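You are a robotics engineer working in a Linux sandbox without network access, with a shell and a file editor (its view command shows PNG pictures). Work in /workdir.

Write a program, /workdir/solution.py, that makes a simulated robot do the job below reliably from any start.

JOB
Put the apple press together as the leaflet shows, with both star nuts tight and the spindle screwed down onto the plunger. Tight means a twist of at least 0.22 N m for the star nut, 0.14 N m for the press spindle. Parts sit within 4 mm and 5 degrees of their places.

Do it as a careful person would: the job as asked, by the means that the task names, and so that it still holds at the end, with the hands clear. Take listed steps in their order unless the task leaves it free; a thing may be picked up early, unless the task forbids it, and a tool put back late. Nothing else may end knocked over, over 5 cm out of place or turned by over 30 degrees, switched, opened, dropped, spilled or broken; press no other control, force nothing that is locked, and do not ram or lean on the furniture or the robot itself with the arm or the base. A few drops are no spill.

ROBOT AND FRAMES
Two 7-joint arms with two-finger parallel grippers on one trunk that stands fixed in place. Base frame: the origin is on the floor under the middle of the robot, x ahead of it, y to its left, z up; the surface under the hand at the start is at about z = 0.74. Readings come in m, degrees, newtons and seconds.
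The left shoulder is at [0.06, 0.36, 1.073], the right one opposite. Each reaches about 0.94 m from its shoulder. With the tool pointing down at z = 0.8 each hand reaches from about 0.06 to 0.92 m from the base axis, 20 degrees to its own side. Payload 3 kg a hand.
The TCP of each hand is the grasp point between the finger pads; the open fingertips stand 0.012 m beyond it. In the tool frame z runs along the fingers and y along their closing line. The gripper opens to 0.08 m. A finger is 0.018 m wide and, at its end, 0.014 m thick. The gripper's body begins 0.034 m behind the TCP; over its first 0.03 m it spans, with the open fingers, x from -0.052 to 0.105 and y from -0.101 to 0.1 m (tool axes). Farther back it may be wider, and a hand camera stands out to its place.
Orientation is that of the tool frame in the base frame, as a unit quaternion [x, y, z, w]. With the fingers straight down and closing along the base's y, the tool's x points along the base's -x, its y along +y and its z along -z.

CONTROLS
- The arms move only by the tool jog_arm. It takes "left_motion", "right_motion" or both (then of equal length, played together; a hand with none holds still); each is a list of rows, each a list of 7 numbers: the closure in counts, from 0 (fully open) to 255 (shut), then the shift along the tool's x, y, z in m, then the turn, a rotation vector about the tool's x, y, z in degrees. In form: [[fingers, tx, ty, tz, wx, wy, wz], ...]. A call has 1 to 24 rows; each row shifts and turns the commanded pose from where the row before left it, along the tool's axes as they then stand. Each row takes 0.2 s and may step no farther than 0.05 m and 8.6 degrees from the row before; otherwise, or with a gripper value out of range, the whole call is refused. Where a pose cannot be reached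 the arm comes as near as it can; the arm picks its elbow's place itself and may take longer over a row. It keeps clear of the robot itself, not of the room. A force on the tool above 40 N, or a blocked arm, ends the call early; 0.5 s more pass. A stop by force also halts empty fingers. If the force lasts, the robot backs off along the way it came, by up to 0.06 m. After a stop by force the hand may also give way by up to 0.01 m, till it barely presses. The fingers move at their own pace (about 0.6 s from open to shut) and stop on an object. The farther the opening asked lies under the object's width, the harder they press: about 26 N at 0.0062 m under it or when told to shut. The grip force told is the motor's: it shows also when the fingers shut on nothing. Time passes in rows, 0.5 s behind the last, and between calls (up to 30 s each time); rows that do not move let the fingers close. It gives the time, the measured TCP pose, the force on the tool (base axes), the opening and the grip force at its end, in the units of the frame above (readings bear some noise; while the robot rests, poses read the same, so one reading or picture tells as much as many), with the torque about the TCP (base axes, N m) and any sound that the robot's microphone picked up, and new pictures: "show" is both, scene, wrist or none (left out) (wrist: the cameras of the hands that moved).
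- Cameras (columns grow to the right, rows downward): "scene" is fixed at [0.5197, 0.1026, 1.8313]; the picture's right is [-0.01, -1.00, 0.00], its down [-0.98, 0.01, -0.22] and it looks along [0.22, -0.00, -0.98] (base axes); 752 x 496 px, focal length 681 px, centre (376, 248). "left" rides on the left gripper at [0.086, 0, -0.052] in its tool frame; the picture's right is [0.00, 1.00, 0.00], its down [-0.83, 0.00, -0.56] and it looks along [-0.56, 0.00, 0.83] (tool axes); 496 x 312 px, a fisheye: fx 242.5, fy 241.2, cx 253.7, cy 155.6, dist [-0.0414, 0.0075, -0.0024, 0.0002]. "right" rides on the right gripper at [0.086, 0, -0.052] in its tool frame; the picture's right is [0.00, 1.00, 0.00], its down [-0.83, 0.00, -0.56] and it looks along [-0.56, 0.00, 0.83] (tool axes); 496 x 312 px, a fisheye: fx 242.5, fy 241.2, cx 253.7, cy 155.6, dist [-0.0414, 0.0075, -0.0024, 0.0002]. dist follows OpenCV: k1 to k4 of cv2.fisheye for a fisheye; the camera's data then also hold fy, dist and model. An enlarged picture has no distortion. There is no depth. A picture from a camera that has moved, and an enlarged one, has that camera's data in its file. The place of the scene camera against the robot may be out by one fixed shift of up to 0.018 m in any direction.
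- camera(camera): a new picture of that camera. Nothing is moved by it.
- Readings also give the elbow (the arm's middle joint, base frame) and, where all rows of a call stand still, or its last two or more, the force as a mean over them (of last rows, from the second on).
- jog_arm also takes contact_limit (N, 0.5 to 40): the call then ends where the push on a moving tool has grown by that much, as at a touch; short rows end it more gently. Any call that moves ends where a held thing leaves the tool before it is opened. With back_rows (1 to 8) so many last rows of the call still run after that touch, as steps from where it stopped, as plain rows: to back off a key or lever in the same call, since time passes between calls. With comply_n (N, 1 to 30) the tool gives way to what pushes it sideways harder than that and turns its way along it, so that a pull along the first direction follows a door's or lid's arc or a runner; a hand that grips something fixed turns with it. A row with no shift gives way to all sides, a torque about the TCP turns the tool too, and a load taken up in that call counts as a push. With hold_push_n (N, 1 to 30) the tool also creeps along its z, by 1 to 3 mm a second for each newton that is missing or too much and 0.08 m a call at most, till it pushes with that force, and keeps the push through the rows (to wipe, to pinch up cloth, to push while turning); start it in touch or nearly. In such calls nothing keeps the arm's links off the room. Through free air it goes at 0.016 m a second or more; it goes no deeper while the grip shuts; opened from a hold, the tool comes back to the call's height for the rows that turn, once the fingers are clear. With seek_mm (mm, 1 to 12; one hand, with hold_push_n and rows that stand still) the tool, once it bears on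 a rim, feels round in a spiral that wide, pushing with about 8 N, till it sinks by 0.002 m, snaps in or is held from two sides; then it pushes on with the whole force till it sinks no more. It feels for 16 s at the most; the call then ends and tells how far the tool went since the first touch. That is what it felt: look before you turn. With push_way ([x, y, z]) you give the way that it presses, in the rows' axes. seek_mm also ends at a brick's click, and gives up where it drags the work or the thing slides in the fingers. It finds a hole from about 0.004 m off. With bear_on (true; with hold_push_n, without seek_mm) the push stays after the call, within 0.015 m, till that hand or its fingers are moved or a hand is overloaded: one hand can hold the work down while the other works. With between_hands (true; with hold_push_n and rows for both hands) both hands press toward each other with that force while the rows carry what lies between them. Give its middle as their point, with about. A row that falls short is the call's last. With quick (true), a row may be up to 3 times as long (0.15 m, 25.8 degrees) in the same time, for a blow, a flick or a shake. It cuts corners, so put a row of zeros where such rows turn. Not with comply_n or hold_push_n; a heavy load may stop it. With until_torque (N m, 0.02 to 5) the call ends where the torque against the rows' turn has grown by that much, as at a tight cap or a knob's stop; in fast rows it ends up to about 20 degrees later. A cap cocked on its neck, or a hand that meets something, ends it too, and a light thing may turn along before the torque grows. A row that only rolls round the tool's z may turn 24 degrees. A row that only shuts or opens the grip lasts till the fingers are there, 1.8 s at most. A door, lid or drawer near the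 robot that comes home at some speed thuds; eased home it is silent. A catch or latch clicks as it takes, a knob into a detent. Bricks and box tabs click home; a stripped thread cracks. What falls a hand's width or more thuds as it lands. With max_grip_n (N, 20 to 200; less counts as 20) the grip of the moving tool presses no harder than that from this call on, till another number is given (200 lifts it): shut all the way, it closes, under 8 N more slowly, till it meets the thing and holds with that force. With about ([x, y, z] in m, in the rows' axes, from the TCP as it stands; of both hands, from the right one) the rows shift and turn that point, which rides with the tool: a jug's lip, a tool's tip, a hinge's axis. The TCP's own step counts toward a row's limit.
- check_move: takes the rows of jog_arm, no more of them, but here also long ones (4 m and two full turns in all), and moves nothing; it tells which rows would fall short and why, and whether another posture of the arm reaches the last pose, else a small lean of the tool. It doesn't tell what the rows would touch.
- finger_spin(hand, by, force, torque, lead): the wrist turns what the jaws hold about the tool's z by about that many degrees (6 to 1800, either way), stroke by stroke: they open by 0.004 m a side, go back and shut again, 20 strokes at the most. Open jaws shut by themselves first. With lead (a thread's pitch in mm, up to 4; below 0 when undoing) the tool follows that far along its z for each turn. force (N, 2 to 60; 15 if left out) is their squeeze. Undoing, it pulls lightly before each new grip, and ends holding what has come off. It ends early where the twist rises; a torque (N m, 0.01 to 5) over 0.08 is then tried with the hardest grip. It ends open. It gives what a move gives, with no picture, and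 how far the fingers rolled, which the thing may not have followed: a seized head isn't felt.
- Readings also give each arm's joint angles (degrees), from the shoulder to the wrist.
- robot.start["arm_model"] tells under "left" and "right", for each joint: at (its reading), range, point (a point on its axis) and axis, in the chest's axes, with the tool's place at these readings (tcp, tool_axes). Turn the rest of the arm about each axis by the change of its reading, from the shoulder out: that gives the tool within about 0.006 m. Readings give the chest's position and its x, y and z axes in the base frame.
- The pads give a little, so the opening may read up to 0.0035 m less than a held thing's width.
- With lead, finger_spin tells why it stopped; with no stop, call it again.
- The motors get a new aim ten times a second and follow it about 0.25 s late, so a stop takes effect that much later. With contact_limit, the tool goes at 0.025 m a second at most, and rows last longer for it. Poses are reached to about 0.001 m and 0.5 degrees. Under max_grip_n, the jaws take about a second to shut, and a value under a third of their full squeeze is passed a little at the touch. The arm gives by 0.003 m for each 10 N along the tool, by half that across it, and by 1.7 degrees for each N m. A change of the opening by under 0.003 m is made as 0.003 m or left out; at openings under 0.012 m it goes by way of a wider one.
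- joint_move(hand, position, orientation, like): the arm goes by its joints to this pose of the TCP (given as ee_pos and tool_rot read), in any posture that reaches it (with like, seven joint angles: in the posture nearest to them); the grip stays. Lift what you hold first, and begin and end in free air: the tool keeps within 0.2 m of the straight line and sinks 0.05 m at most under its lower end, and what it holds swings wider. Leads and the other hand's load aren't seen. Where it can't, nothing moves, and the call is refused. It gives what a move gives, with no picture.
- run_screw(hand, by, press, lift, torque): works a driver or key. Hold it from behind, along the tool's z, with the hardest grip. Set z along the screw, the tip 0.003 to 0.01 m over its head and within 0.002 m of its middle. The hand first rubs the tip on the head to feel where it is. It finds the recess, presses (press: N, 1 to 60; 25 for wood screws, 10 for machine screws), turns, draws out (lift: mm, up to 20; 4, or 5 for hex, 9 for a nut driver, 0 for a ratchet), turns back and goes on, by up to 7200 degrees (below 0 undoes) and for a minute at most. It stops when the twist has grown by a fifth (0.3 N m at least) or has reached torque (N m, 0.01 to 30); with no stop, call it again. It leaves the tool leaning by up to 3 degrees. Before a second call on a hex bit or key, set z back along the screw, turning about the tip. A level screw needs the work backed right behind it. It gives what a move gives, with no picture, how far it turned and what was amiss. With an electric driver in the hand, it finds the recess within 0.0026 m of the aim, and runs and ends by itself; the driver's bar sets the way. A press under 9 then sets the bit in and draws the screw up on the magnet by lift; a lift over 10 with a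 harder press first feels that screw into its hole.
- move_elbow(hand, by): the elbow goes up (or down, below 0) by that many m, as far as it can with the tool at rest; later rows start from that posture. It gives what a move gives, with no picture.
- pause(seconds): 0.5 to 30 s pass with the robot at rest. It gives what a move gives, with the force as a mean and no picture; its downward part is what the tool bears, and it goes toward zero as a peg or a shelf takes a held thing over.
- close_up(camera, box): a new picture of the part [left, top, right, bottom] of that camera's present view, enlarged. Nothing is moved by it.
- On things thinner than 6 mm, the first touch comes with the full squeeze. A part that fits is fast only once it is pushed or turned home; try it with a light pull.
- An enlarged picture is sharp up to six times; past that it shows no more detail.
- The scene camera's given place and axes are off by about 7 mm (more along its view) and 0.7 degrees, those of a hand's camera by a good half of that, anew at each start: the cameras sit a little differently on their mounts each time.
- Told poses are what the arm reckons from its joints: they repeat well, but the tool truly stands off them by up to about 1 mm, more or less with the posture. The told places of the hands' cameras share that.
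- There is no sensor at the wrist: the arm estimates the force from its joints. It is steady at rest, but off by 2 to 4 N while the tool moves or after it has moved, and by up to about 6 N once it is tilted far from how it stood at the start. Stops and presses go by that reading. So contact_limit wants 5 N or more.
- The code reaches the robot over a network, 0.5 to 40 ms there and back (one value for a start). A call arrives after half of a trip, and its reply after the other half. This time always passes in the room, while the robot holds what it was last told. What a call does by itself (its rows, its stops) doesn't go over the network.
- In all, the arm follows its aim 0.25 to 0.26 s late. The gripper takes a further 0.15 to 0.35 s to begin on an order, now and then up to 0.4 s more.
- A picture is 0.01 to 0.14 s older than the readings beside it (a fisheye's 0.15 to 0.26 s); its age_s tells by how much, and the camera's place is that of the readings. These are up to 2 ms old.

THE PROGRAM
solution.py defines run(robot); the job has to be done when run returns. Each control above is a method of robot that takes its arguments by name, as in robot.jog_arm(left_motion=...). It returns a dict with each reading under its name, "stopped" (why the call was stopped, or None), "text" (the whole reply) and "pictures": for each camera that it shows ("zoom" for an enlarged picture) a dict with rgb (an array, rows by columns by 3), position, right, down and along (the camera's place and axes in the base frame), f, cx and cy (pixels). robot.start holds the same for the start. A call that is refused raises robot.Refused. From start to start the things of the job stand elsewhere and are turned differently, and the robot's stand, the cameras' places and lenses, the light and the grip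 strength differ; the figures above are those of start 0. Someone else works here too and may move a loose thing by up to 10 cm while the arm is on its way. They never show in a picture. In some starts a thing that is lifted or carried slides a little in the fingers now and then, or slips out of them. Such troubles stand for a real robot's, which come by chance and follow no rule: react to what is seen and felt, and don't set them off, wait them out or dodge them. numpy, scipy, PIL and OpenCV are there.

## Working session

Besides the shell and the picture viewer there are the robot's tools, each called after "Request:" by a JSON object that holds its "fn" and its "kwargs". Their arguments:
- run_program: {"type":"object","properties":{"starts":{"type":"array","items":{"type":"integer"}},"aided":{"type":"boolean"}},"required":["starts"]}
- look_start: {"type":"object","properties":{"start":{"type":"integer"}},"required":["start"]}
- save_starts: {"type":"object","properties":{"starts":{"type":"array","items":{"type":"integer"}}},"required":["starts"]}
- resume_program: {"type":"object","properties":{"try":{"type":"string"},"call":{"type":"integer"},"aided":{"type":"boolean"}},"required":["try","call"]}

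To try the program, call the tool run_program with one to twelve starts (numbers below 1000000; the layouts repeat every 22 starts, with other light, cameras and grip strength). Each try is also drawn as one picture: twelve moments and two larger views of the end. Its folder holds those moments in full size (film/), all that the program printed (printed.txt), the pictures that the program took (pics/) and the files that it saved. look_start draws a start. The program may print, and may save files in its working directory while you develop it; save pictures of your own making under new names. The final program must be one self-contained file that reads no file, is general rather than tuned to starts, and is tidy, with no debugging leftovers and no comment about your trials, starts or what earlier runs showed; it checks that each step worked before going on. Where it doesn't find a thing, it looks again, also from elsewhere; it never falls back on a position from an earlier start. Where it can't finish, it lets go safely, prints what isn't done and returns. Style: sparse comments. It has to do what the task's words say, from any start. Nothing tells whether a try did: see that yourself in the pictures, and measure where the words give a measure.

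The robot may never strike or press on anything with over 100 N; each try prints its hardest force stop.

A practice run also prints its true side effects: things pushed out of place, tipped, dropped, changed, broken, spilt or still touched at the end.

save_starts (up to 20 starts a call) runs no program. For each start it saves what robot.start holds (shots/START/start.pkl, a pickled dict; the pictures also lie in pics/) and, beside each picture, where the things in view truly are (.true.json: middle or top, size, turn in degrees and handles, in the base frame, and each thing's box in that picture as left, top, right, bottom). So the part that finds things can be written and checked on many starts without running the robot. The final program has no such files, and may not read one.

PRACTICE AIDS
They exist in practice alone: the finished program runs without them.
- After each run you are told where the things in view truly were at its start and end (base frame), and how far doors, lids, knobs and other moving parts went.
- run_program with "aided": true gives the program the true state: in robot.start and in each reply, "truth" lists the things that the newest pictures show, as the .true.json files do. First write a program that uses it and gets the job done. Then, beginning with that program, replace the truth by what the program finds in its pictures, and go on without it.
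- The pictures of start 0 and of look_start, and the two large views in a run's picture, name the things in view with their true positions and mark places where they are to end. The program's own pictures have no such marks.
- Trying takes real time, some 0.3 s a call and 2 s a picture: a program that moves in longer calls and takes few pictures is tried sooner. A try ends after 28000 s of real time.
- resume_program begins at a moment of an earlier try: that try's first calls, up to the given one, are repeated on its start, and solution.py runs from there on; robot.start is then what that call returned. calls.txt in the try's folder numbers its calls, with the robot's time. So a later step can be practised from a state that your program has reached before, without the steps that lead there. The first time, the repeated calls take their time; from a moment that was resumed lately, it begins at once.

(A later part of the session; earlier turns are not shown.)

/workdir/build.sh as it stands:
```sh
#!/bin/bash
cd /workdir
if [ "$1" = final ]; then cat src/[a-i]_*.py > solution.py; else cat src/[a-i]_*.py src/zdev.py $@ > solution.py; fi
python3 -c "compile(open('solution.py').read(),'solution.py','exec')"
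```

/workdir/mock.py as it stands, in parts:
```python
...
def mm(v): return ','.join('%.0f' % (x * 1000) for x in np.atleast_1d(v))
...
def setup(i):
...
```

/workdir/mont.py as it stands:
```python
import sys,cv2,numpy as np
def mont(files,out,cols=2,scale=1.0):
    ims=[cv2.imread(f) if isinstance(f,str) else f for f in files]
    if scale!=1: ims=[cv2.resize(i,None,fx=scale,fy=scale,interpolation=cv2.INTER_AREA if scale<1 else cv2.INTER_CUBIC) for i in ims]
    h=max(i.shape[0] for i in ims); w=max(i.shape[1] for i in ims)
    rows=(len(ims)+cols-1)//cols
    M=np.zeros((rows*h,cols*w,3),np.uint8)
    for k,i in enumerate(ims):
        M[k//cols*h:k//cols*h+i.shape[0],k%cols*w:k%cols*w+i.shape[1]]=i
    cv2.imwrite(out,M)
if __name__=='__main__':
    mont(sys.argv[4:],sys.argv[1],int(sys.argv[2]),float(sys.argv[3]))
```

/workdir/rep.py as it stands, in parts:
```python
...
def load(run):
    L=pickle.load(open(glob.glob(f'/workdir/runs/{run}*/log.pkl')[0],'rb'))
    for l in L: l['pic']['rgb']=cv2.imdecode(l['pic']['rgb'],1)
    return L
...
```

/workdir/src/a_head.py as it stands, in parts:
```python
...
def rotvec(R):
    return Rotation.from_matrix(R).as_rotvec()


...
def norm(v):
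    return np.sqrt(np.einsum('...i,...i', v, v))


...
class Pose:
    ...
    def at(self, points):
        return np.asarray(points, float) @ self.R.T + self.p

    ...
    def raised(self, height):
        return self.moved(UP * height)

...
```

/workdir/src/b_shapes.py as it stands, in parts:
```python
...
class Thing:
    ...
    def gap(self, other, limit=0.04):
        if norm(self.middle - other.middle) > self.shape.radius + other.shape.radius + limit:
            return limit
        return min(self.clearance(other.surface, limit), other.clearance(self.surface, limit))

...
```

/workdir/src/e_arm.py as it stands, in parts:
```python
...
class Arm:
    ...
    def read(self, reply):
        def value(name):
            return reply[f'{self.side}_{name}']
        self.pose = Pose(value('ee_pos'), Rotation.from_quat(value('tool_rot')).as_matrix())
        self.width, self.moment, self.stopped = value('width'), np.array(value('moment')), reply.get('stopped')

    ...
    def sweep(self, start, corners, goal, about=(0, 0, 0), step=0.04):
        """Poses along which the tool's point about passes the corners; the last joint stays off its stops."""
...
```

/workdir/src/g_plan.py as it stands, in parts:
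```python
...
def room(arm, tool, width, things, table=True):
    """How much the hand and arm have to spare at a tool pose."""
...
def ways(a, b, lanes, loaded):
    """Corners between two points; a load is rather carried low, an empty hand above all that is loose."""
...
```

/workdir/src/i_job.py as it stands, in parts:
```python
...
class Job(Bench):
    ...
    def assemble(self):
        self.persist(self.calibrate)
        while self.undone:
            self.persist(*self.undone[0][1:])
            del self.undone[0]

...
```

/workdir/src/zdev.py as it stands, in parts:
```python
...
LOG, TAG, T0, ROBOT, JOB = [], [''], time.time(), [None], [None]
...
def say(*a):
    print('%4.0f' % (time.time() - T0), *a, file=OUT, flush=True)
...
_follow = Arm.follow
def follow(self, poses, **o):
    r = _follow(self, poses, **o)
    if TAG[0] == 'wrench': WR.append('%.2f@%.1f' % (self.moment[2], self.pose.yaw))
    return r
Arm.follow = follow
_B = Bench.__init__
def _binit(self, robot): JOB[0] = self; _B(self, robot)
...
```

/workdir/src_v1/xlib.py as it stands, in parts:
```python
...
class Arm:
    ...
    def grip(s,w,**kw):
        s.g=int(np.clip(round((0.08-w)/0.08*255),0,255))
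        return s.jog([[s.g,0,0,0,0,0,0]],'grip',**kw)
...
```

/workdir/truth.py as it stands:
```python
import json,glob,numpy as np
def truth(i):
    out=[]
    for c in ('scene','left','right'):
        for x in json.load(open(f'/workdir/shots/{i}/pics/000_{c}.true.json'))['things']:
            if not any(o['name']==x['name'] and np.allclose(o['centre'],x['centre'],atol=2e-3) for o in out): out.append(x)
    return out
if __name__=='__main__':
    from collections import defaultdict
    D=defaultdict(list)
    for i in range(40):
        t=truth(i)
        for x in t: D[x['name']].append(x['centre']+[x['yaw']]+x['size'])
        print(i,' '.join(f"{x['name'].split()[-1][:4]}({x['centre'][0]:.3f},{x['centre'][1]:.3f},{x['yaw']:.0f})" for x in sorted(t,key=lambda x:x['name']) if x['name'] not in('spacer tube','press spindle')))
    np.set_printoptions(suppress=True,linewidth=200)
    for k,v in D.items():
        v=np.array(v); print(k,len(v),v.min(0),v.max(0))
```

```bash
cd /workdir && cat mock.py && OMP_NUM_THREADS=1 python3 mock.py 0 2>&1 | cut -c1-220 | tail -40
```

```text
import glob,pickle,sys,time
for f in sorted(glob.glob('/workdir/src/[a-i]_*.py')): exec(compile(open(f).read(),f,'exec'))
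from truth import truth
def mm(v): return ','.join('%.0f' % (x * 1000) for x in np.atleast_1d(v))
def desc(t): return f'lean{np.degrees(np.arccos(-t.axis[2])):.0f}@{heading(t.axis):.0f} cam{t.yaw:.0f}'
class Robot:
    class Refused(Exception): pass
    def __init__(s,i): s.start=pickle.load(open(f'/workdir/shots/{i}/start.pkl','rb'))
PATH=[]
def follow(self,poses,**o):
    for a,b in zip([self.aim]+poses,poses):
        s=a.inverse()@b; assert norm(s.p)<0.05 and np.degrees(norm(rotvec(s.R)))<8.6,(norm(s.p),np.degrees(norm(rotvec(s.R))))
    if poses: self.pose=self.aim=poses[-1]
    self.width=self.opening if self.opening else self.grasp.width if self.load else WANT[0]
    if self.load: self.carry(); PATH.append([height(Thing(self.load.shape,p@self.grip)) for p in poses])
    return False
Arm.follow=follow; Arm.can_follow=lambda s,p: True; Arm.rest=lambda s,*a: None; Arm.look=lambda s,*a: None
WANT=[0]
class Mock(Job):
    verbose=False
    def calibrate(s): pass
    def survey(s,needed):
        s.take_stations(STATIONS[0])
        for p in needed:
            if not p.pose:
                lean=min(p.leans,key=lambda l:abs(l-p.last.lean)); m=p.last.at(p.shape.middle)
                p.pose=resting(p.shape,rz(heading(p.last.axis))@ry(lean)).moved([*m[:2],TABLE])
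    def spot_check(s,*a): return 0
    def measure(s,*a): return 0
    def pick(s,plan): WANT[0]=plan.grasp.width; super().pick(plan)
    def lower(s,arm,goal,*a): arm.move(goal)
    def inspect(s,*a): pass
    def choose(s,parts,seat):
        t=time.time(); p=super().choose(parts,seat); part=p.source.part; g=p.target.pose
        s.notes.append(f'{part.name[-5:]}:{p.arm.side[0]}{part.grasps.index(p.grasp)} {p.cost:.1f}'+(('+'+mm(g.p[2]-seat.p[2]))*bool(g.p[2]>seat.p[2]) if norm((g.p-seat.p)[:2])<1e-3 else ' RELAY'+mm(g.p[:2])+' lean%.0f'%g.lean))
        if s.verbose: print(s.notes[-1],'pick',desc(p.pick),'place',desc(p.place),'%.1fs'%(time.time()-t))
        return p
    def watch(s,*a):
        t=time.time(); arm=super().watch(*a)
        if s.verbose: print('    watch',arm.side,mm(arm.pose.p),desc(arm.pose),'%.1fs'%(time.time()-t))
    def travel(s,arm,goal,*a,**k):
        t=time.time(); super().travel(arm,goal,*a,**k)
        if s.verbose and (arm.load or time.time()-t>1): print('    travel',arm.side,'%.1fs'%(time.time()-t),arm.load and mm(PATH[-1][::3]))
    def fasten(s,parts,support,place):
        part=s.install(parts,support,place); g=part.grasps[0]; site=Site(part,part.pose,s.things(part),0)
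        (c,tool),arm=min(((site.access(arm,g),arm) for arm in s.arms),key=lambda i:i[0][0]); assert tool
        s.park(arm.other); s.come_to(arm,part,g,tool); arm.move(backed(tool,g.standoff)); part.pose=part.pose.raised(-part.thread.travel)
    def persist(s,action,*d): action(*d)
def setup(i):
    j=Mock(Robot(i)); j.notes=[]; T=truth(i)
    def get(n): return [Pose([*t['centre'][:2],t['foot_top_z'][0]],rz(t['yaw'])) for t in T if t['name']==n]
    j.base.pose=Pose([0.77,0.11,0.74],rz(90)); j.leaflet.pose=Pose([1.005,0.35,0.873],rz(-84)@rx(60))
    for p,n in ((j.dish,'juice dish'),(j.cage,'slatted cage'),(j.plunger,'press plunger'),(j.beam,'cross beam'),(j.spindle,'press spindle')): p.pose=get(n)[0]
    for p,q in zip(j.tubes+j.nuts,get('spacer tube')+get('star nut')): p.pose=q
    j.block.pose=Pose([*(j.spindle.pose.p-0.075*j.spindle.pose.R[:,0])[:2],0.74],j.spindle.pose.R)
    c=np.vstack([t.surface[:,:2] for t in j.things(j.leaflet)]); j.area=(c.min(0),c.max(0))
    return j
if __name__=='__main__':
    for i in map(int,sys.argv[1:]):
        j=setup(i); j.verbose=len(sys.argv)==2; t=time.time()
        try: j.assemble()
        except Trouble as e: j.notes.append('TROUBLE '+str(e))
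        print(i,'%.0fs'%(time.time()-t),' | '.join(j.notes),flush=True)
 dish:l0 0.1 pick lean20@-4 cam86 place lean20@-0 cam90 0.4s
    travel left 0.3s 44,59,59,59,59,67,67,67
    watch right 776,18,955 lean12@93 cam-87 0.3s
cage:l0 0.0 pick lean0@0 cam135 place lean0@0 cam120 0.1s
    travel left 0.7s 49,88,88,88,88,88,88,88,88,88,88,88,88,71
    watch right 779,-43,917 lean42@93 cam-87 0.3s
unger:l0 0.3 pick lean0@0 cam134 place lean0@0 cam120 0.2s
    travel left 0.6s 52,116,181,225,225,225,225,157
    watch right 679,-14,1012 lean42@53 cam-127 0.3s
 tube:r2 0.4 pick lean68@6 cam-174 place lean68@30 cam-150 2.6s
    travel right 0.1s 109,132,158,183,209,226
    watch left 733,92,1166 lean12@-66 cam114 0.3s
 tube:r6 1.6+24 pick lean55@21 cam-159 place lean55@30 cam-150 0.7s
    travel right 0.1s 100,109,132,156,179,203,226
    watch left 741,300,1166 lean12@-72 cam108 0.4s
 beam:l0 0.1 pick lean0@0 cam78 place lean0@0 cam90 0.1s
    travel left 0.3s 44,68,105,141,177,214,221
    watch right 585,-12,1065 lean42@33 cam-147 0.3s
r nut:r2 0.2 pick lean15@25 cam-155 place lean15@45 cam-135 0.7s
    travel right 0.2s 51,113,176,201,226
    watch left 762,137,1079 lean28@-86 cam94 0.3s
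r nut:l7 1.5 pick lean40@-26 cam-26 place lean40@-0 cam-0 0.3s
    travel left 1.6s None
    travel left 0.5s 49,88,110,132,153,175,197,219,221
    watch right 597,73,1061 lean42@39 cam-141 0.2s
indle:r4 0.3 pick lean28@6 cam-174 place lean28@30 cam-150 0.1s
    travel right 1.1s 114,173,233,233,233,233,233,233,221
    watch left 561,184,1094 lean42@-19 cam161 0.3s
0 15s  dish:l0 0.1 | cage:l0 0.0 | unger:l0 0.3 |  tube:r2 0.4 |  tube:r6 1.6+24 |  beam:l0 0.1 | r nut:r2 0.2 | r nut:l7 1.5 | indle:r4 0.3
```

```bash
cd /workdir && cat > t13.py <<'E'
from mock import *
import mock
_r=mock.route
def route(arm,goal,things,lanes):
    if arm.load and arm.load.name in ('plunger','spindle'):
        part=arm.load; about=arm.grip.at(part.shape.middle)
        print(part.name,mm(arm.aim.at(about)),mm(goal.at(about)))
        for c in ways(arm.aim.at(about),goal.at(about),lanes,True)[:400]:
            if not any(abs(p[0]-x)<1e-6 for p in c for x in lanes): continue
            poses=arm.sweep(arm.aim,c,goal,about,0.025)
            worst=min((min([(room(arm,t,arm.width,[th],False),'hand '+getattr(th,'name','leaf')) for th in things]+[(Thing(part.shape,(t@arm.grip).raised(-sag)).gap(th)-m,'part%g '%sag+getattr(th,'name','leaf')) for th in things for sag,m in ((0,.005),(.028,0))]),i) for i,t in enumerate(poses))
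            print('  ',[mm(p) for p in c],mm(worst[0][0]),worst[0][1],worst[1],len(poses))
            global N; N+=1
            if N%14==0: break
    return _r(arm,goal,things,lanes)
N=0
mock.route=route
j=setup(0); j.assemble()
E
OMP_NUM_THREADS=1 python3 t13.py | cut -c1-170
```

```text
plunger 824,348,826 770,110,930
   ['824,348,840', '645,110,826', '645,110,944', '770,110,944'] -23 hand base 7 30
   ['824,348,854', '645,110,854', '645,110,944', '770,110,944'] -11 part0 base 8 30
   ['824,348,882', '645,110,882', '645,110,944', '770,110,944'] -6 part0 base 10 30
   ['824,348,910', '645,110,910', '645,110,944', '770,110,944'] -10 part0 base 10 30
   ['824,348,840', '595,110,826', '595,110,944', '770,110,944'] -8 hand base 8 33
   ['824,348,840', '645,348,840', '645,110,826', '645,110,944', '770,110,944'] -2 part0 juice dish 20 36
   ['824,348,854', '595,110,854', '595,110,944', '770,110,944'] -3 hand base 7 33
   ['824,348,938', '645,110,938', '645,110,944', '770,110,944'] -9 part0 base 11 30
   ['824,348,854', '645,348,854', '645,110,854', '645,110,944', '770,110,944'] 3 part0.028 juice dish 21 36
   ['824,348,882', '595,110,882', '595,110,944', '770,110,944'] 2 part0 base 9 33
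   ['824,348,882', '645,348,882', '645,110,882', '645,110,944', '770,110,944'] 3 part0.028 cage 35 36
   ['824,348,910', '595,110,910', '595,110,944', '770,110,944'] 2 part0 base 10 33
   ['824,348,840', '595,348,840', '595,110,826', '595,110,944', '770,110,944'] 3 part0.028 cage 39 40
   ['824,348,910', '645,348,910', '645,110,910', '645,110,944', '770,110,944'] 3 part0.028 cage 35 36
spindle 839,-287,882 770,110,996
   ['839,-287,896', '645,110,882', '645,110,1010', '770,110,1010'] -0 part0.028 peg block 0 37
   ['839,-287,910', '645,110,910', '645,110,1010', '770,110,1010'] -0 part0.028 peg block 0 37
   ['839,-287,937', '645,110,937', '645,110,1010', '770,110,1010'] 0 part0.028 cross beam 35 36
   ['839,-287,896', '595,110,882', '595,110,1010', '770,110,1010'] -0 part0.028 peg block 0 40
   ['839,-287,965', '645,110,965', '645,110,1010', '770,110,1010'] 0 part0.028 cross beam 35 36
   ['839,-287,910', '595,110,910', '595,110,1010', '770,110,1010'] -0 part0.028 peg block 0 40
   ['839,-287,896', '645,-287,896', '645,110,882', '645,110,1010', '770,110,1010'] -0 part0.028 peg block 0 45
   ['839,-287,993', '645,110,993', '645,110,1010', '770,110,1010'] 0 part0.028 cross beam 35 36
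   ['839,-287,937', '595,110,937', '595,110,1010', '770,110,1010'] 0 part0.028 cross beam 38 39
   ['839,-287,910', '645,-287,910', '645,110,910', '645,110,1010', '770,110,1010'] -0 part0.028 peg block 0 45
   ['839,-287,965', '595,110,965', '595,110,1010', '770,110,1010'] 0 part0.028 cross beam 38 39
   ['839,-287,937', '645,-287,937', '645,110,937', '645,110,1010', '770,110,1010'] 0 part0.028 cross beam 43 44
   ['839,-287,1021', '645,110,1021', '645,110,1021', '770,110,1021'] 0 part0.028 cross beam 37 38
   ['839,-287,993', '595,110,993', '595,110,1010', '770,110,1010'] 0 part0.028 cross beam 38 39
```

```bash
cd /workdir && python3 - <<'E'
p='src/zdev.py'; s=open(p).read()
s=s.replace('''def follow(self, poses, **o):
    r = _follow(self, poses, **o)
''','''def follow(self, poses, **o):
    r = _follow(self, poses, **o)
    if not r and (norm(self.pose.p - self.aim.p) > 0.004 or norm(rotvec(self.pose.R.T @ self.aim.R)) > 0.02):
        say('   off aim', TAG[0], self.side, mm(self.pose.p - self.aim.p), np.degrees(rotvec(self.pose.R @ self.aim.R.T)), 'n', len(poses), 'c', ROBOT[0].n, ROBOT[0].last.get(self.side + '_joint angles'), [l[:150] for l in ROBOT[0].last['text'].split('\\n') if 'short' in l or 'reach' in l])
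''')
open(p,'w').write(s)
E
./build.sh
```

```text
(no output)
```

Request:
{"fn": "run_program", "kwargs": {"starts": [0,2,4,5], "aided": true}}

```text
start 0: the program ran to its end; ended at 1342 s after 640 calls; force stops 0; side effects: none; picture: runs/027_start0/film.png
truly, at the start (base frame, m): juice dish middle [0.668, 0.342, 0.755], turned -94.0 degrees; slatted cage middle [0.823, 0.479, 0.782], turned -90.0 degrees; press plunger middle [0.824, 0.348, 0.798], turned -106.0 degrees; spacer tube middle [0.9, -0.151, 0.851], turned -114.0 degrees; spacer tube middle [0.873, -0.21, 0.851], turned -114.0 degrees; cross beam middle [0.616, -0.179, 0.755], turned -102.0 degrees; star nut middle [0.737, -0.125, 0.751], turned -65.0 degrees; star nut middle [0.706, -0.224, 0.751], turned -56.0 degrees; press spindle middle [0.839, -0.287, 0.792], turned -114.0 degrees; peg block middle [0.869, -0.219, 0.78], turned -114.0 degrees; apple press base middle [0.77, 0.11, 0.832], turned -90.0 degrees
truly, at the end (base frame, m): juice dish middle [0.771, 0.108, 0.772], turned -100.0 degrees; slatted cage middle [0.77, 0.108, 0.803], turned -104.0 degrees; press plunger middle [0.769, 0.108, 0.824], turned -121.0 degrees; spacer tube middle [0.769, 0.213, 0.823], turned -105.0 degrees; spacer tube middle [0.77, 0.008, 0.823], turned -88.0 degrees; cross beam middle [0.769, 0.11, 0.905], turned -90.0 degrees; star nut middle [0.77, 0.007, 0.923], turned -68.0 degrees; star nut middle [0.77, 0.213, 0.923], turned -56.0 degrees; press spindle middle [0.769, 0.11, 0.93], turned -108.0 degrees
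trouble: the right hand fell short of its goal
trouble: the spindle slipped out of the right hand

start 2: the program ran to its end; ended at 1281 s after 621 calls; force stops 0; side effects: none; picture: runs/027_start2/film.png
truly, at the start (base frame, m): juice dish middle [0.678, 0.337, 0.755], turned -89.0 degrees; slatted cage middle [0.779, 0.521, 0.782], turned -69.0 degrees; press plunger middle [0.841, 0.362, 0.798], turned -70.0 degrees; spacer tube middle [0.91, -0.096, 0.851], turned -111.0 degrees; spacer tube middle [0.887, -0.156, 0.851], turned -111.0 degrees; cross beam middle [0.62, -0.11, 0.755], turned -91.0 degrees; star nut middle [0.775, -0.155, 0.751], turned -91.0 degrees; star nut middle [0.689, -0.144, 0.751], turned -56.0 degrees; press spindle middle [0.856, -0.236, 0.792], turned -111.0 degrees; peg block middle [0.883, -0.166, 0.78], turned -111.0 degrees; apple press base middle [0.77, 0.11, 0.832], turned -90.0 degrees
truly, at the end (base frame, m): juice dish middle [0.771, 0.11, 0.772], turned -89.0 degrees; slatted cage middle [0.77, 0.11, 0.803], turned -94.0 degrees; press plunger middle [0.771, 0.11, 0.824], turned -92.0 degrees; spacer tube middle [0.769, 0.213, 0.823], turned -106.0 degrees; spacer tube middle [0.769, 0.008, 0.823], turned -87.0 degrees; cross beam middle [0.769, 0.11, 0.905], turned -90.0 degrees; star nut middle [0.769, 0.213, 0.923], turned -82.0 degrees; star nut middle [0.77, 0.007, 0.923], turned -54.0 degrees; press spindle middle [0.769, 0.11, 0.93], turned -93.0 degrees
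trouble: the right hand fell short of its goal

start 4: the program ran to its end; ended at 1766 s after 975 calls; force stops 0; side effects: none; picture: runs/027_start4/film.png
truly, at the start (base frame, m): juice dish middle [0.64, 0.338, 0.755], turned -87.0 degrees; slatted cage middle [0.816, 0.489, 0.782], turned -121.0 degrees; press plunger middle [0.827, 0.315, 0.798], turned -89.0 degrees; spacer tube middle [0.793, -0.113, 0.851], turned -69.0 degrees; spacer tube middle [0.817, -0.173, 0.851], turned -69.0 degrees; cross beam middle [0.596, -0.08, 0.755], turned -77.0 degrees; star nut middle [0.699, -0.071, 0.751], turned -66.0 degrees; star nut middle [0.686, -0.171, 0.751], turned -88.0 degrees; press spindle middle [0.848, -0.252, 0.792], turned -69.0 degrees; peg block middle [0.821, -0.183, 0.78], turned -69.0 degrees
truly, at the end (base frame, m): juice dish middle [0.771, 0.11, 0.772], turned -98.0 degrees; slatted cage middle [0.772, 0.111, 0.803], turned -149.0 degrees; press plunger middle [0.772, 0.111, 0.824], turned -91.0 degrees; spacer tube middle [0.77, 0.006, 0.823], turned -42.0 degrees; spacer tube middle [0.77, 0.213, 0.823], turned -37.0 degrees; cross beam middle [0.769, 0.109, 0.905], turned -90.0 degrees; star nut middle [0.77, 0.213, 0.923], turned -159.0 degrees; star nut middle [0.77, 0.007, 0.923], turned -87.0 degrees; press spindle middle [0.769, 0.109, 0.93], turned -36.0 degrees
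trouble: the juice dish slipped out of the left hand
trouble: the juice dish slipped out of the left hand
trouble: the juice dish is not where it was
trouble: the juice dish is not where it was
trouble: the right hand fell short of its goal
trouble: the spacer tube does not go in

start 5: the program ran to its end; ended at 1263 s after 607 calls; force stops 0; side effects: none; picture: runs/027_start5/film.png
truly, at the start (base frame, m): juice dish middle [0.659, 0.337, 0.755], turned -85.0 degrees; slatted cage middle [0.788, 0.511, 0.782], turned -80.0 degrees; press plunger middle [0.853, 0.326, 0.798], turned -107.0 degrees; spacer tube middle [0.804, -0.094, 0.851], turned -84.0 degrees; spacer tube middle [0.811, -0.159, 0.851], turned -84.0 degrees; cross beam middle [0.595, -0.146, 0.755], turned -74.0 degrees; star nut middle [0.699, -0.138, 0.751], turned -119.0 degrees; star nut middle [0.69, -0.204, 0.751], turned -95.0 degrees; press spindle middle [0.82, -0.243, 0.792], turned -84.0 degrees; apple press base middle [0.77, 0.11, 0.832], turned -90.0 degrees
truly, at the end (base frame, m): juice dish middle [0.77, 0.11, 0.772], turned -81.0 degrees; slatted cage middle [0.769, 0.109, 0.803], turned -111.0 degrees; press plunger middle [0.77, 0.109, 0.824], turned -121.0 degrees; spacer tube middle [0.769, 0.212, 0.823], turned -61.0 degrees; spacer tube middle [0.767, 0.006, 0.823], turned -91.0 degrees; cross beam middle [0.768, 0.109, 0.905], turned -91.0 degrees; star nut middle [0.77, 0.213, 0.923], turned -139.0 degrees; star nut middle [0.768, 0.007, 0.923], turned -109.0 degrees; press spindle middle [0.768, 0.109, 0.93], turned -76.0 degrees
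```

```bash
cd /workdir; for s in 0 2 4 5; do echo == $s; grep -E "!!|examine|END|off aim|LOST|RELAY|heard" runs/027_start$s/dev.txt | cut -c1-230; done
```

```text
== 0
 118    off aim lower left 0.8,-2.0,4.3 [ 0.   0.1 -0.1] n 2 c 137 [33.1, 49.2, -13.2, 83.1, 12.6, 48.6, -44.1] []
 119    off aim insert left 0.8,-2.1,4.4 [ 0.1 -0.1  0. ] n 1 c 138 [33.1, 49.2, -13.2, 83.3, 12.5, 48.5, -44.1] []
 181    off aim insert right 41.6,23.7,-14.9 [-0.4  0.2 -0. ] n 6 c 237 [-108.3, -71.3, 123.9, 84.6, 164.2, 28.2, -113.1] ['right hand out of reach, approached as far as the arm can: row 1 (row 1: joint 5 at its end (1 is at the s
 184    off aim travel right 42.2,24.8,-13.3 [-0.1  0.1 -0.1] n 17 c 245 [-90.2, -35.0, 93.7, 98.6, 35.4, 80.9, -2.0] []
 185 !! travel: the right hand fell short of its goal q [] call 246 view 57
 585 !! let_go: the spindle slipped out of the right hand q [] call 550 view 125
 609 examine spindle (838.4,-291.7,744.4) lean7.4 | true-est -0.8,1.1,0.3 tilt 7  [20s c570 v131]
 755 END undone [] calls 640 views 145 robot time 1341.9
== 2
 201    off aim insert right 20.7,14.6,-5.5 [-0.2  0.4  0.6] n 6 c 270 [-104.7, -67.8, 122.9, 92.1, 164.3, 31.7, -114.4] ['right hand out of reach, approached as far as the arm can: row 4 (row 4: joint 5 at its end (1 is at the sh
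 205    off aim travel right 26.4,13.6,-2.4 [-0.5  0.5  0.9] n 17 c 278 [-85.6, -35.0, 88.4, 101.1, 35.0, 82.3, -4.2] []
 205 !! travel: the right hand fell short of its goal q [] call 279 view 62
 726 END undone [] calls 621 views 141 robot time 1281.2
== 4
  76 !! pick: the juice dish slipped out of the left hand q [0.74, 0.73] call 77 view 17
  86 examine juice dish (643.8,340.7,740.4) lean0.3 | true-est -1.8,0.2,-0.4 tilt 0  [5s c96 v23]
  92 !! pick: the juice dish slipped out of the left hand q [0.74, 0.68] call 110 view 25
 102 examine juice dish (647.6,346.8,740.4) lean0.3 | true-est -1.6,0.1,-0.4 tilt 0  [5s c129 v31]
 104 !! spot_check: the juice dish is not where it was q [0.19] call 136 view 32
 114 examine juice dish (653.6,442.9,740.2) lean0.2 | true-est -0.6,0.0,-0.2 tilt 0  [5s c154 v38]
 119 !! spot_check: the juice dish is not where it was q [0.54] call 165 view 40
 127 examine juice dish (653.6,442.8,740.2) lean0.2 | true-est -0.6,0.2,-0.2 tilt 0  [4s c183 v46]
 272    off aim insert right 18.7,9.9,-5.3 [-0.2  0.6 -0. ] n 6 c 400 [-101.7, -71.7, 118.8, 93.2, 163.5, 32.2, -108.2] ['right hand out of reach, approached as far as the arm can: row 4 (row 4: joint 5 at its end (1 is at the sho
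 276    off aim travel right 20.9,11.5,-3.7 [ 0.   0.5 -0.1] n 17 c 408 [-84.4, -39.1, 84.9, 102.4, 39.1, 84.0, -6.0] []
 276 !! travel: the right hand fell short of its goal q [] call 409 view 94
 303    off aim lower left 1.1,1.2,67.1 [ 0.2  0.7 -0.3] n 31 c 451 [-0.7, 36.6, 13.2, 117.5, -1.2, -32.7, -8.5] ['left hand out of reach, approached as far as the arm can: row 2 (row 2: joint 6 at its end (1 is at the shoulder); 
 305    off aim lower left 1.2,1.0,69.0 [ 0.   1.2 -0.3] n 7 c 452 [-2.1, 38.0, 14.9, 117.1, -0.5, -32.9, -10.0] []
 310    off aim insert left 4.6,0.1,69.1 [ 0.1  0.8 -0.4] n 34 c 454 [-7.9, 15.6, 20.5, 117.0, -1.3, -11.1, -5.2] []
 312    off aim insert left 4.4,0.6,70.0 [ 0.4  1.1 -0.3] n 3 c 459 [-6.6, 17.6, 19.1, 117.8, -1.2, -13.9, -5.6] []
 313    off aim lower left 3.9,0.8,70.0 [ 0.4  1.1 -0.3] n 7 c 460 [-6.0, 18.6, 18.5, 118.3, -1.1, -15.4, -5.9] []
 318    off aim lower left 1.2,0.8,69.2 [ 0.4  1.  -0.4] n 31 c 462 [-1.3, 36.4, 14.0, 117.6, -0.8, -32.4, -9.2] []
 319    off aim lower left 1.0,0.9,70.5 [ 0.3  1.2 -0.4] n 7 c 463 [-3.5, 38.2, 16.9, 117.1, 1.0, -33.2, -12.5] []
 324    off aim insert left 4.1,0.3,71.0 [ 0.3  1.2 -0.4] n 34 c 465 [-8.5, 15.4, 21.5, 117.0, 1.2, -10.9, -7.5] []
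 327    off aim insert left 3.8,1.3,71.1 [ 0.3  1.  -0.4] n 3 c 470 [-7.5, 17.6, 20.5, 117.7, 1.1, -13.7, -7.9] []
 328    off aim lower left 2.8,1.3,71.0 [ 0.3  1.  -0.4] n 7 c 471 [-7.0, 18.6, 19.9, 118.2, 1.1, -15.2, -8.2] []
 334    off aim lower left -0.2,1.2,70.4 [ 0.3  0.9 -0.4] n 31 c 473 [-2.9, 36.5, 16.0, 117.7, 0.3, -32.4, -11.1] []
 336    off aim lower left -0.2,1.2,70.5 [ 0.4  1.4 -0.3] n 7 c 474 [-2.6, 37.8, 15.7, 117.2, 0.4, -32.7, -11.3] []
 341    off aim insert left 2.2,0.8,70.9 [ 0.4  1.4 -0.3] n 34 c 476 [-8.8, 15.2, 21.6, 117.1, -0.3, -10.2, -6.1] []
 344    off aim insert left 1.8,1.6,70.9 [ 0.2  0.9 -0.3] n 3 c 481 [-7.5, 16.8, 20.3, 118.5, -0.2, -13.3, -6.5] []
 346    off aim lower left 2.2,1.4,70.4 [ 0.2  0.9 -0.3] n 7 c 482 [-6.9, 18.0, 19.6, 118.9, -0.1, -14.9, -6.8] []
 358    off aim lower left 1.3,1.7,42.3 [ 0.4  1.9 -0.4] n 79 c 487 [-3.9, 39.9, 17.6, 116.6, 2.1, -32.8, -14.1] ['left hand out of reach, approached as far as the arm can: row 4 (row 4: joint 6 at its end (1 is at the shoulder); 
 360    off aim lower left 1.8,1.2,45.1 [ 0.4  2.2 -0.4] n 7 c 488 [-2.3, 40.8, 15.4, 116.0, 0.4, -33.0, -11.8] []
 365    off aim insert left 10.3,0.1,44.3 [ 0.4  2.2 -0.4] n 34 c 490 [-6.0, 18.0, 19.0, 116.4, 1.2, -11.1, -7.8] []
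 368    off aim insert left 9.4,0.9,44.1 [ 0.3  1.8 -0.4] n 3 c 495 [-5.6, 20.3, 18.4, 116.9, 1.0, -13.8, -8.1] []
 370    off aim lower left 9.4,0.4,44.0 [ 0.3  1.8 -0.4] n 7 c 496 [-5.0, 21.5, 17.9, 117.1, 1.0, -15.2, -8.3] []
 373    off aim insert left 9.1,0.3,-0.3 [ 0.2  2.2 -0.4] n 5 c 499 [-5.1, 22.3, 17.9, 117.3, 0.6, -15.8, -8.0] []
 376    off aim insert left 7.9,0.8,-0.5 [ 0.5  2.1 -0.3] n 3 c 504 [-3.5, 24.5, 16.5, 118.0, 1.1, -19.2, -8.7] []
 377    off aim insert left 7.8,0.4,-0.2 [ 0.5  2.1 -0.3] n 1 c 505 [-3.1, 24.1, 16.3, 118.5, 1.3, -19.3, -8.7] []
 377    off aim insert left 8.5,0.5,-0.2 [ 0.5  2.1 -0.3] n 1 c 506 [-3.1, 24.1, 16.3, 118.5, 1.3, -19.3, -8.7] []
 378    off aim insert left 8.5,0.4,-0.0 [ 0.5  2.1 -0.3] n 1 c 507 [-3.0, 24.0, 16.2, 118.7, 1.4, -19.4, -8.7] []
 379    off aim insert left 8.7,0.3,0.0 [ 0.5  2.1 -0.3] n 1 c 508 [-3.0, 24.1, 16.2, 118.7, 1.4, -19.4, -8.7] []
 379    off aim insert left 8.1,0.6,-0.3 [ 0.5  2.1 -0.3] n 1 c 509 [-3.1, 23.9, 16.3, 118.9, 1.4, -19.5, -8.6] []
 383    off aim insert left 9.6,-0.1,2.0 [ 0.5  2.1 -0.3] n 6 c 512 [-3.8, 22.0, 16.8, 117.4, 1.0, -16.1, -8.1] []
 386    off aim insert left 8.4,0.4,2.4 [ 0.5  2.1 -0.3] n 3 c 517 [-3.9, 24.3, 16.7, 118.0, 0.6, -18.8, -8.4] []
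 389    off aim insert left 8.7,0.0,-0.0 [ 0.2  1.8 -0.5] n 5 c 520 [-4.8, 22.2, 17.6, 117.8, 0.1, -16.9, -7.5] []
 392    off aim insert left 8.0,0.4,0.5 [ 0.3  1.8 -0.5] n 3 c 525 [-3.6, 24.8, 16.5, 117.8, 0.4, -19.4, -8.1] []
 392    off aim insert left 7.5,0.3,0.1 [ 0.3  1.8 -0.5] n 1 c 526 [-3.4, 24.4, 16.4, 118.5, 0.6, -19.8, -8.1] []
 393    off aim insert left 8.1,0.6,-0.0 [ 0.3  1.8 -0.5] n 1 c 527 [-3.4, 24.4, 16.4, 118.5, 0.6, -19.8, -8.1] []
 394    off aim insert left 7.5,-0.2,0.3 [ 0.3  1.8 -0.5] n 1 c 528 [-3.3, 24.2, 16.4, 118.7, 0.7, -19.9, -8.1] []
 394    off aim insert left 7.5,0.1,0.3 [ 0.3  1.8 -0.5] n 1 c 529 [-3.5, 24.2, 16.5, 118.7, 0.6, -19.9, -8.0] []
 398    off aim insert left 8.1,0.4,2.2 [ 0.3  1.8 -0.5] n 6 c 532 [-4.3, 22.1, 17.2, 117.5, 0.2, -16.6, -7.4] []
 400    off aim insert left 7.5,0.5,2.2 [ 0.3  1.9 -0.5] n 3 c 537 [-3.9, 24.7, 16.6, 117.5, 0.0, -19.1, -7.8] []
 401    off aim insert left 6.9,0.8,2.3 [ 0.3  1.9 -0.5] n 1 c 538 [-3.7, 24.3, 16.5, 118.2, 0.1, -19.5, -7.8] []
 402    off aim insert left 7.3,0.8,1.8 [ 0.3  1.9 -0.5] n 1 c 539 [-3.7, 24.5, 16.5, 118.2, 0.1, -19.6, -7.8] []
 402    off aim insert left 6.8,0.6,1.9 [ 0.2  1.7 -0.4] n 1 c 540 [-3.6, 24.4, 16.4, 118.4, 0.2, -19.7, -7.8] []
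 406    off aim insert left 9.4,0.9,2.5 [ 0.3  1.9 -0.5] n 6 c 543 [-4.7, 22.5, 17.3, 116.9, -0.4, -16.3, -7.1] []
 408    off aim insert left 8.2,0.7,2.8 [ 0.4  1.9 -0.5] n 3 c 548 [-4.0, 24.1, 16.6, 118.4, -0.2, -19.4, -7.5] []
 412    off aim insert left 9.0,-0.1,0.3 [ 0.4  1.8 -0.3] n 5 c 551 [-4.4, 22.0, 17.1, 118.0, -0.4, -17.0, -6.9] []
 416    off aim insert left 8.3,0.9,-0.1 [ 0.3  1.9 -0.5] n 3 c 556 [-4.2, 24.9, 16.6, 117.8, -0.7, -19.5, -7.3] []
 417    off aim insert left 8.8,0.8,0.3 [ 0.3  1.9 -0.5] n 1 c 557 [-4.0, 24.5, 16.5, 118.2, -0.5, -19.6, -7.3] []
 417    off aim insert left 8.8,0.2,-0.1 [ 0.3  1.9 -0.5] n 1 c 558 [-3.9, 24.4, 16.4, 118.5, -0.4, -19.8, -7.3] []
 418    off aim insert left 8.1,0.7,0.6 [ 0.3  1.9 -0.5] n 1 c 559 [-4.0, 24.1, 16.6, 118.8, -0.5, -19.8, -7.2] []
 418    off aim insert left 8.2,-0.1,0.4 [ 0.3  1.9 -0.5] n 1 c 560 [-3.8, 24.2, 16.4, 118.7, -0.4, -19.8, -7.3] []
 419    off aim insert left 8.7,0.6,0.2 [ 0.3  1.9 -0.5] n 1 c 561 [-4.1, 24.3, 16.6, 118.6, -0.6, -19.8, -7.3] []
 422    off aim insert left 9.3,0.4,2.6 [ 0.3  1.6 -0.3] n 6 c 564 [-4.9, 22.3, 17.2, 117.3, -1.0, -16.7, -6.7] []
 425    off aim insert left 8.5,0.4,2.5 [ 0.5  1.7 -0.3] n 3 c 569 [-2.9, 24.4, 15.7, 118.0, -0.1, -19.5, -7.3] []
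 429    off aim insert left 9.4,0.3,-0.5 [ 0.7  1.5 -0.4] n 5 c 572 [-3.3, 22.4, 16.1, 117.7, -0.3, -17.5, -6.9] []
 431    off aim insert left 8.6,0.9,-0.2 [ 0.5  1.5 -0.4] n 3 c 577 [-3.9, 24.7, 16.1, 118.2, -1.0, -20.2, -7.1] []
 434    off aim insert left 9.8,0.3,0.3 [ 0.4  1.5 -0.4] n 5 c 580 [-4.5, 22.4, 16.8, 117.7, -1.3, -17.4, -6.4] []
 437    off aim insert left 8.9,1.1,-0.6 [ 0.5  1.5 -0.4] n 3 c 585 [-2.5, 25.1, 15.2, 117.5, -0.4, -20.0, -7.2] []
 440    off aim insert left 9.2,0.2,-0.3 [ 0.5  1.5 -0.4] n 5 c 588 [-3.0, 22.6, 15.7, 117.2, -0.5, -17.3, -6.6] []
 440 !! insert: the spacer tube does not go in q [0.67, 0.64, 0.67, 0.66, 0.67, 0.65] call 588 view 143
 449    off aim travel left 5.5,1.9,0.6 [ 0.4  1.5 -0.5] n 14 c 602 [21.6, 37.4, -14.9, 99.8, 150.3, 18.0, -146.2] []
 980 END undone [] calls 975 views 223 robot time 1765.8
== 5
 121    off aim lower left -0.1,-0.2,4.4 [-0.  -0.   0.1] n 2 c 141 [32.9, 49.2, -13.3, 82.9, 13.2, 49.2, -44.5] []
 122    off aim insert left -0.1,-0.2,4.4 [-0.  -0.   0.1] n 1 c 142 [32.8, 49.2, -13.3, 82.9, 13.1, 49.3, -44.4] []
 753 END undone [] calls 607 views 138 robot time 1262.7
```

```bash
cd /workdir && grep -n -A16 "choose spindle" runs/027_start0/dev.txt | grep -v -E "best_fit|find_leaflet" | cut -c1-210 | head -40; grep -E "^ *(6[0-9]|7[0-9]|8[0-9]|9[0-9]|1[0-3][0-9]) " runs/027_start4/dev.txt | grep -v -E "best_fit|watch|find" | cut -c1-200; OMP_NUM_THREADS=1 python3 rep.py 027_start4 17 25 40 && cp v/a.png v/b.png && OMP_NUM_THREADS=1 python3 rep.py 027_start0 123 124 125 && python3 -c "
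import cv2,numpy as np
cv2.imwrite('v/a.png',np.vstack([cv2.imread('v/b.png'),cv2.imread('v/a.png')]))"; python3 -c "
import pickle
s=pickle.load(open('shots/0/start.pkl','rb'))
for k,v in s['arm_model']['left'].items(): print(k,v)"
```

```text
130: 578 choose spindle right grasp4 cost 0.32 pick(837.8,-288.3,833.8) lean28@15 camdir-167 place(769.9,109.8,983.7) lean28@30 camdir-150  [0s c539 v123]
131- 580 spot_check spindle (839.5,-286.2,743.9) lean0.7 | true-est -0.6,-0.2,0.4 tilt 0 off 2.3 q0.64 [1s c543 v124]
132- 582 spot_check spindle (839.5,-286.7,744.0) lean0.2 | true-est -0.4,-0.1,0.3 tilt 0 off 0.3 q0.74 [1s c547 v125]
133- 584    call 549 jog_arm ['stopped in row 9 (right hand): the held thing left the tool; the commanded pose is now the measured one']
134- 585 !! let_go: the spindle slipped out of the right hand q [] call 550 view 125
136- 591 watch right(820.6,-329.3,895.3) lean12@66 camdir-115  [1s c562 v129]
137- 594 watch right(812.1,-244.2,895.1) lean12@-54 camdir125  [2s c568 v130]
142- 609 examine spindle (838.4,-291.7,744.4) lean7.4 | true-est -0.8,1.1,0.3 tilt 7  [20s c570 v131]
143- 609 find spindle (838.4,-291.7,744.4) lean7.4 | true-est -0.8,1.1,0.3 tilt 7  [20s c570 v131]
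144: 613 choose spindle right grasp4 cost 0.66 pick(843.0,-281.1,833.6) lean23@10 camdir-156 place(769.9,109.8,983.7) lean28@30 camdir-150  [3s c572 v131]
145- 615 spot_check spindle (838.5,-290.7,744.2) lean7.2 | true-est -1.0,0.4,0.5 tilt 7 off 0.8 q0.73 [1s c576 v132]
146- 617 spot_check spindle (839.2,-290.5,744.5) lean6.4 | true-est -0.8,0.4,0.0 tilt 7 off 0.5 q0.74 [1s c580 v133]
147- 621 measure spindle (837.7,-292.0,834.3) lean6.7 | true-est 1.4,1.8,0.3 tilt 7 slid 2.1 shifts 0.0,0.0,0.0 q0.53,0.55,0.52,0.32,0.36,0.39,0.28 [1s c585 v134]
148- 621 pick w 52.2  [9s c585 v134]
149- 629 watch left(692.6,241.1,1076.0) lean42@-60 camdir121  [3s c591 v134]
150- 633 measure spindle (773.7,111.2,946.0) lean0.5 | true-est -1.1,-0.2,0.3 tilt 1 slid 4.6 shifts -0.4,-0.1,-0.2 0.1,0.4,-0.5 q0.54,0.55,0.53,0.54,0.24,0.26,0.20 [1s c595 v136]
151- 639 lower at 0.2,0.5,-0.9 stopped False F [-3.9, 2.1, 3.9]  [4s c601 v136]
152- 642 inspect spindle (769.3,109.8,893.0) lean0.2 | true-est -0.5,0.2,0.3 tilt 0 off -0.5,0.1,-0.7 q0.66 [0s c606 v138]
153- 642 install spindle  [56s c606 v138]
154- 645 spot_check spindle (768.7,109.8,892.8) lean0.9 | true-est -0.4,0.4,0.5 tilt 0 off 0.4 q0.73 [1s c612 v139]
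155- 647 spot_check spindle (768.7,109.2,892.5) lean0.8 | true-est -0.3,0.7,0.8 tilt 0 off 0.4 q0.70 [1s c616 v140]
156- 677    call 617 finger_spin ['fingers rolled: 720.0']
157- 679 follow_thread spindle (769.9,109.7,888.9) lean0.0 | true-est -0.9,0.3,0.4 tilt 0 tool 769.2,109.8,977.0 shift -0.1,-0.3,0.5 q0.75,0.75,0.75 [1s c619 v141]
158- 709    call 621 finger_spin ['fingers rolled: 720.0']
159- 710 follow_thread spindle (769.9,109.7,885.4) lean0.0 | true-est -0.9,0.3,0.9 tilt 0 tool 769.3,109.6,972.3 shift -0.1,-0.1,0.3 q0.71,0.71,0.73 [1s c623 v142]
160- 739    call 625 finger_spin ['fingers rolled: 720.0']
  72 choose juice dish left grasp0 cost 0.12 pick(564.4,337.7,763.2) lean20@-0 camdir90 place(694.4,109.7,779.6) lean20@-0 camdir90  [4s c67 v15]
  73 spot_check juice dish (639.5,338.7,739.7) lean0.0 | true-est 0.5,-0.7,0.3 tilt 0 off 1.8 q0.74 [1s c71 v16]
  75 spot_check juice dish (640.2,338.4,739.0) lean0.0 | true-est -0.2,-0.4,1.0 tilt 0 off 1.0 q0.73 [1s c75 v17]
  76    call 77 jog_arm ['stopped in row 6 (left hand): the held thing left the tool; the commanded pose is now the measured one']
  76 !! pick: the juice dish slipped out of the left hand q [0.74, 0.73] call 77 view 17
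  86 examine juice dish (643.8,340.7,740.4) lean0.3 | true-est -1.8,0.2,-0.4 tilt 0  [5s c96 v23]
  86    check_move: right hand would fall short: row 16, 17, 18, 19, 20 (row 16: the arm would meet the other arm; short by 0.022 m and 5.0 degrees; no clear posture reaches the last pose from here; i
  86 choose juice dish left grasp0 cost 0.47 pick(567.2,340.8,763.1) lean20@-1 camdir90 place(694.4,109.7,779.6) lean20@-0 camdir90  [1s c99 v23]
  89 spot_check juice dish (642.0,340.5,739.6) lean0.3 | true-est 0.0,0.4,0.4 tilt 0 off 2.0 q0.74 [1s c104 v24]
  91 spot_check juice dish (642.9,340.3,739.1) lean0.2 | true-est -0.9,0.6,0.9 tilt 0 off 1.0 q0.68 [1s c108 v25]
  92    call 110 jog_arm ['stopped in row 6 (left hand): the held thing left the tool; the commanded pose is now the measured one']
  92 !! pick: the juice dish slipped out of the left hand q [0.74, 0.68] call 110 view 25
 102 examine juice dish (647.6,346.8,740.4) lean0.3 | true-est -1.6,0.1,-0.4 tilt 0  [5s c129 v31]
 103    check_move: right hand would fall short: row 17, 18, 19, 20 (row 17: the arm would meet the other arm; short by 0.019 m and 4.0 degrees; no clear posture reaches the last pose from here)
 103 choose juice dish left grasp1 cost 0.83 pick(581.3,385.2,763.0) lean20@-30 camdir-120 place(697.0,129.5,779.6) lean20@-15 camdir-105  [1s c132 v31]
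 104 !! spot_check: the juice dish is not where it was q [0.19] call 136 view 32
 114 examine juice dish (653.6,442.9,740.2) lean0.2 | true-est -0.6,0.0,-0.2 tilt 0  [5s c154 v38]
 115 choose juice dish left grasp3 cost 0.79 pick(599.5,388.9,764.4) lean28@-2 camdir128 place(697.0,89.9,780.7) lean28@-32 camdir98  [1s c156 v38]
 117 spot_check juice dish (653.5,442.7,739.5) lean0.2 | true-est -0.5,0.3,0.5 tilt 0 off 0.8 q0.75 [1s c160 v39]
 119 !! spot_check: the juice dish is not where it was q [0.54] call 165 view 40
 127 examine juice dish (653.6,442.8,740.2) lean0.2 | true-est -0.6,0.2,-0.2 tilt 0  [4s c183 v46]
 128 choose juice dish left grasp0 cost 0.83 pick(579.7,423.1,763.2) lean20@15 camdir105 place(694.4,109.7,779.6) lean20@-0 camdir90  [1s c185 v46]
 130 spot_check juice dish (652.3,443.1,739.5) lean0.2 | true-est 0.7,-0.2,0.5 tilt 0 off 1.6 q0.74 [1s c189 v47]
 131 spot_check juice dish (653.0,443.0,738.9) lean0.1 | true-est -0.0,-0.1,1.1 tilt 0 off 0.9 q0.72 [1s c193 v48]
 134 measure juice dish (653.6,437.9,770.2) lean1.2 | true-est -1.3,0.1,1.8 tilt 1 slid 5.3 shifts 0.0,0.0,0.0 q0.72 [0s c197 v49]
 134 pick w 3.6  [6s c197 v49]
at [4.76, -15.05, 5.69, 138.49, 1.74, 56.53, 9.28]
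range [[-164.0, 164.0], [-99.0, 99.0], [-164.0, 164.0], [6.0, 174.0], [-164.0, 164.0], [-33.0, 179.0], [-209.0, 119.0]]
point [[0.06, 0.36, 0.0], [0.06, 0.36, 0.0], [-0.0218, 0.3668, 0.3052], [0.0565, 0.3521, 0.3265], [0.4171, 0.2906, 0.1833], [0.4171, 0.2906, 0.1833], [0.5039, 0.2765, 0.0763]]
axis [[0.0, 0.0, -1.0], [0.0829, 0.9966, 0.0], [0.2588, -0.0215, -0.9657], [0.1779, 0.9837, 0.0257], [-0.823, 0.1344, 0.5518], [0.1615, 0.9869, 0.0004], [0.0003, -0.0005, 1.0]]
slides [False, False, False, False, False, False, False]
tcp [0.5039, 0.2765, -0.0237]
tool_axes [[-1.0, 0.0002, 0.0004], [0.0002, 1.0, 0.0005], [-0.0003, 0.0005, -1.0]]
```

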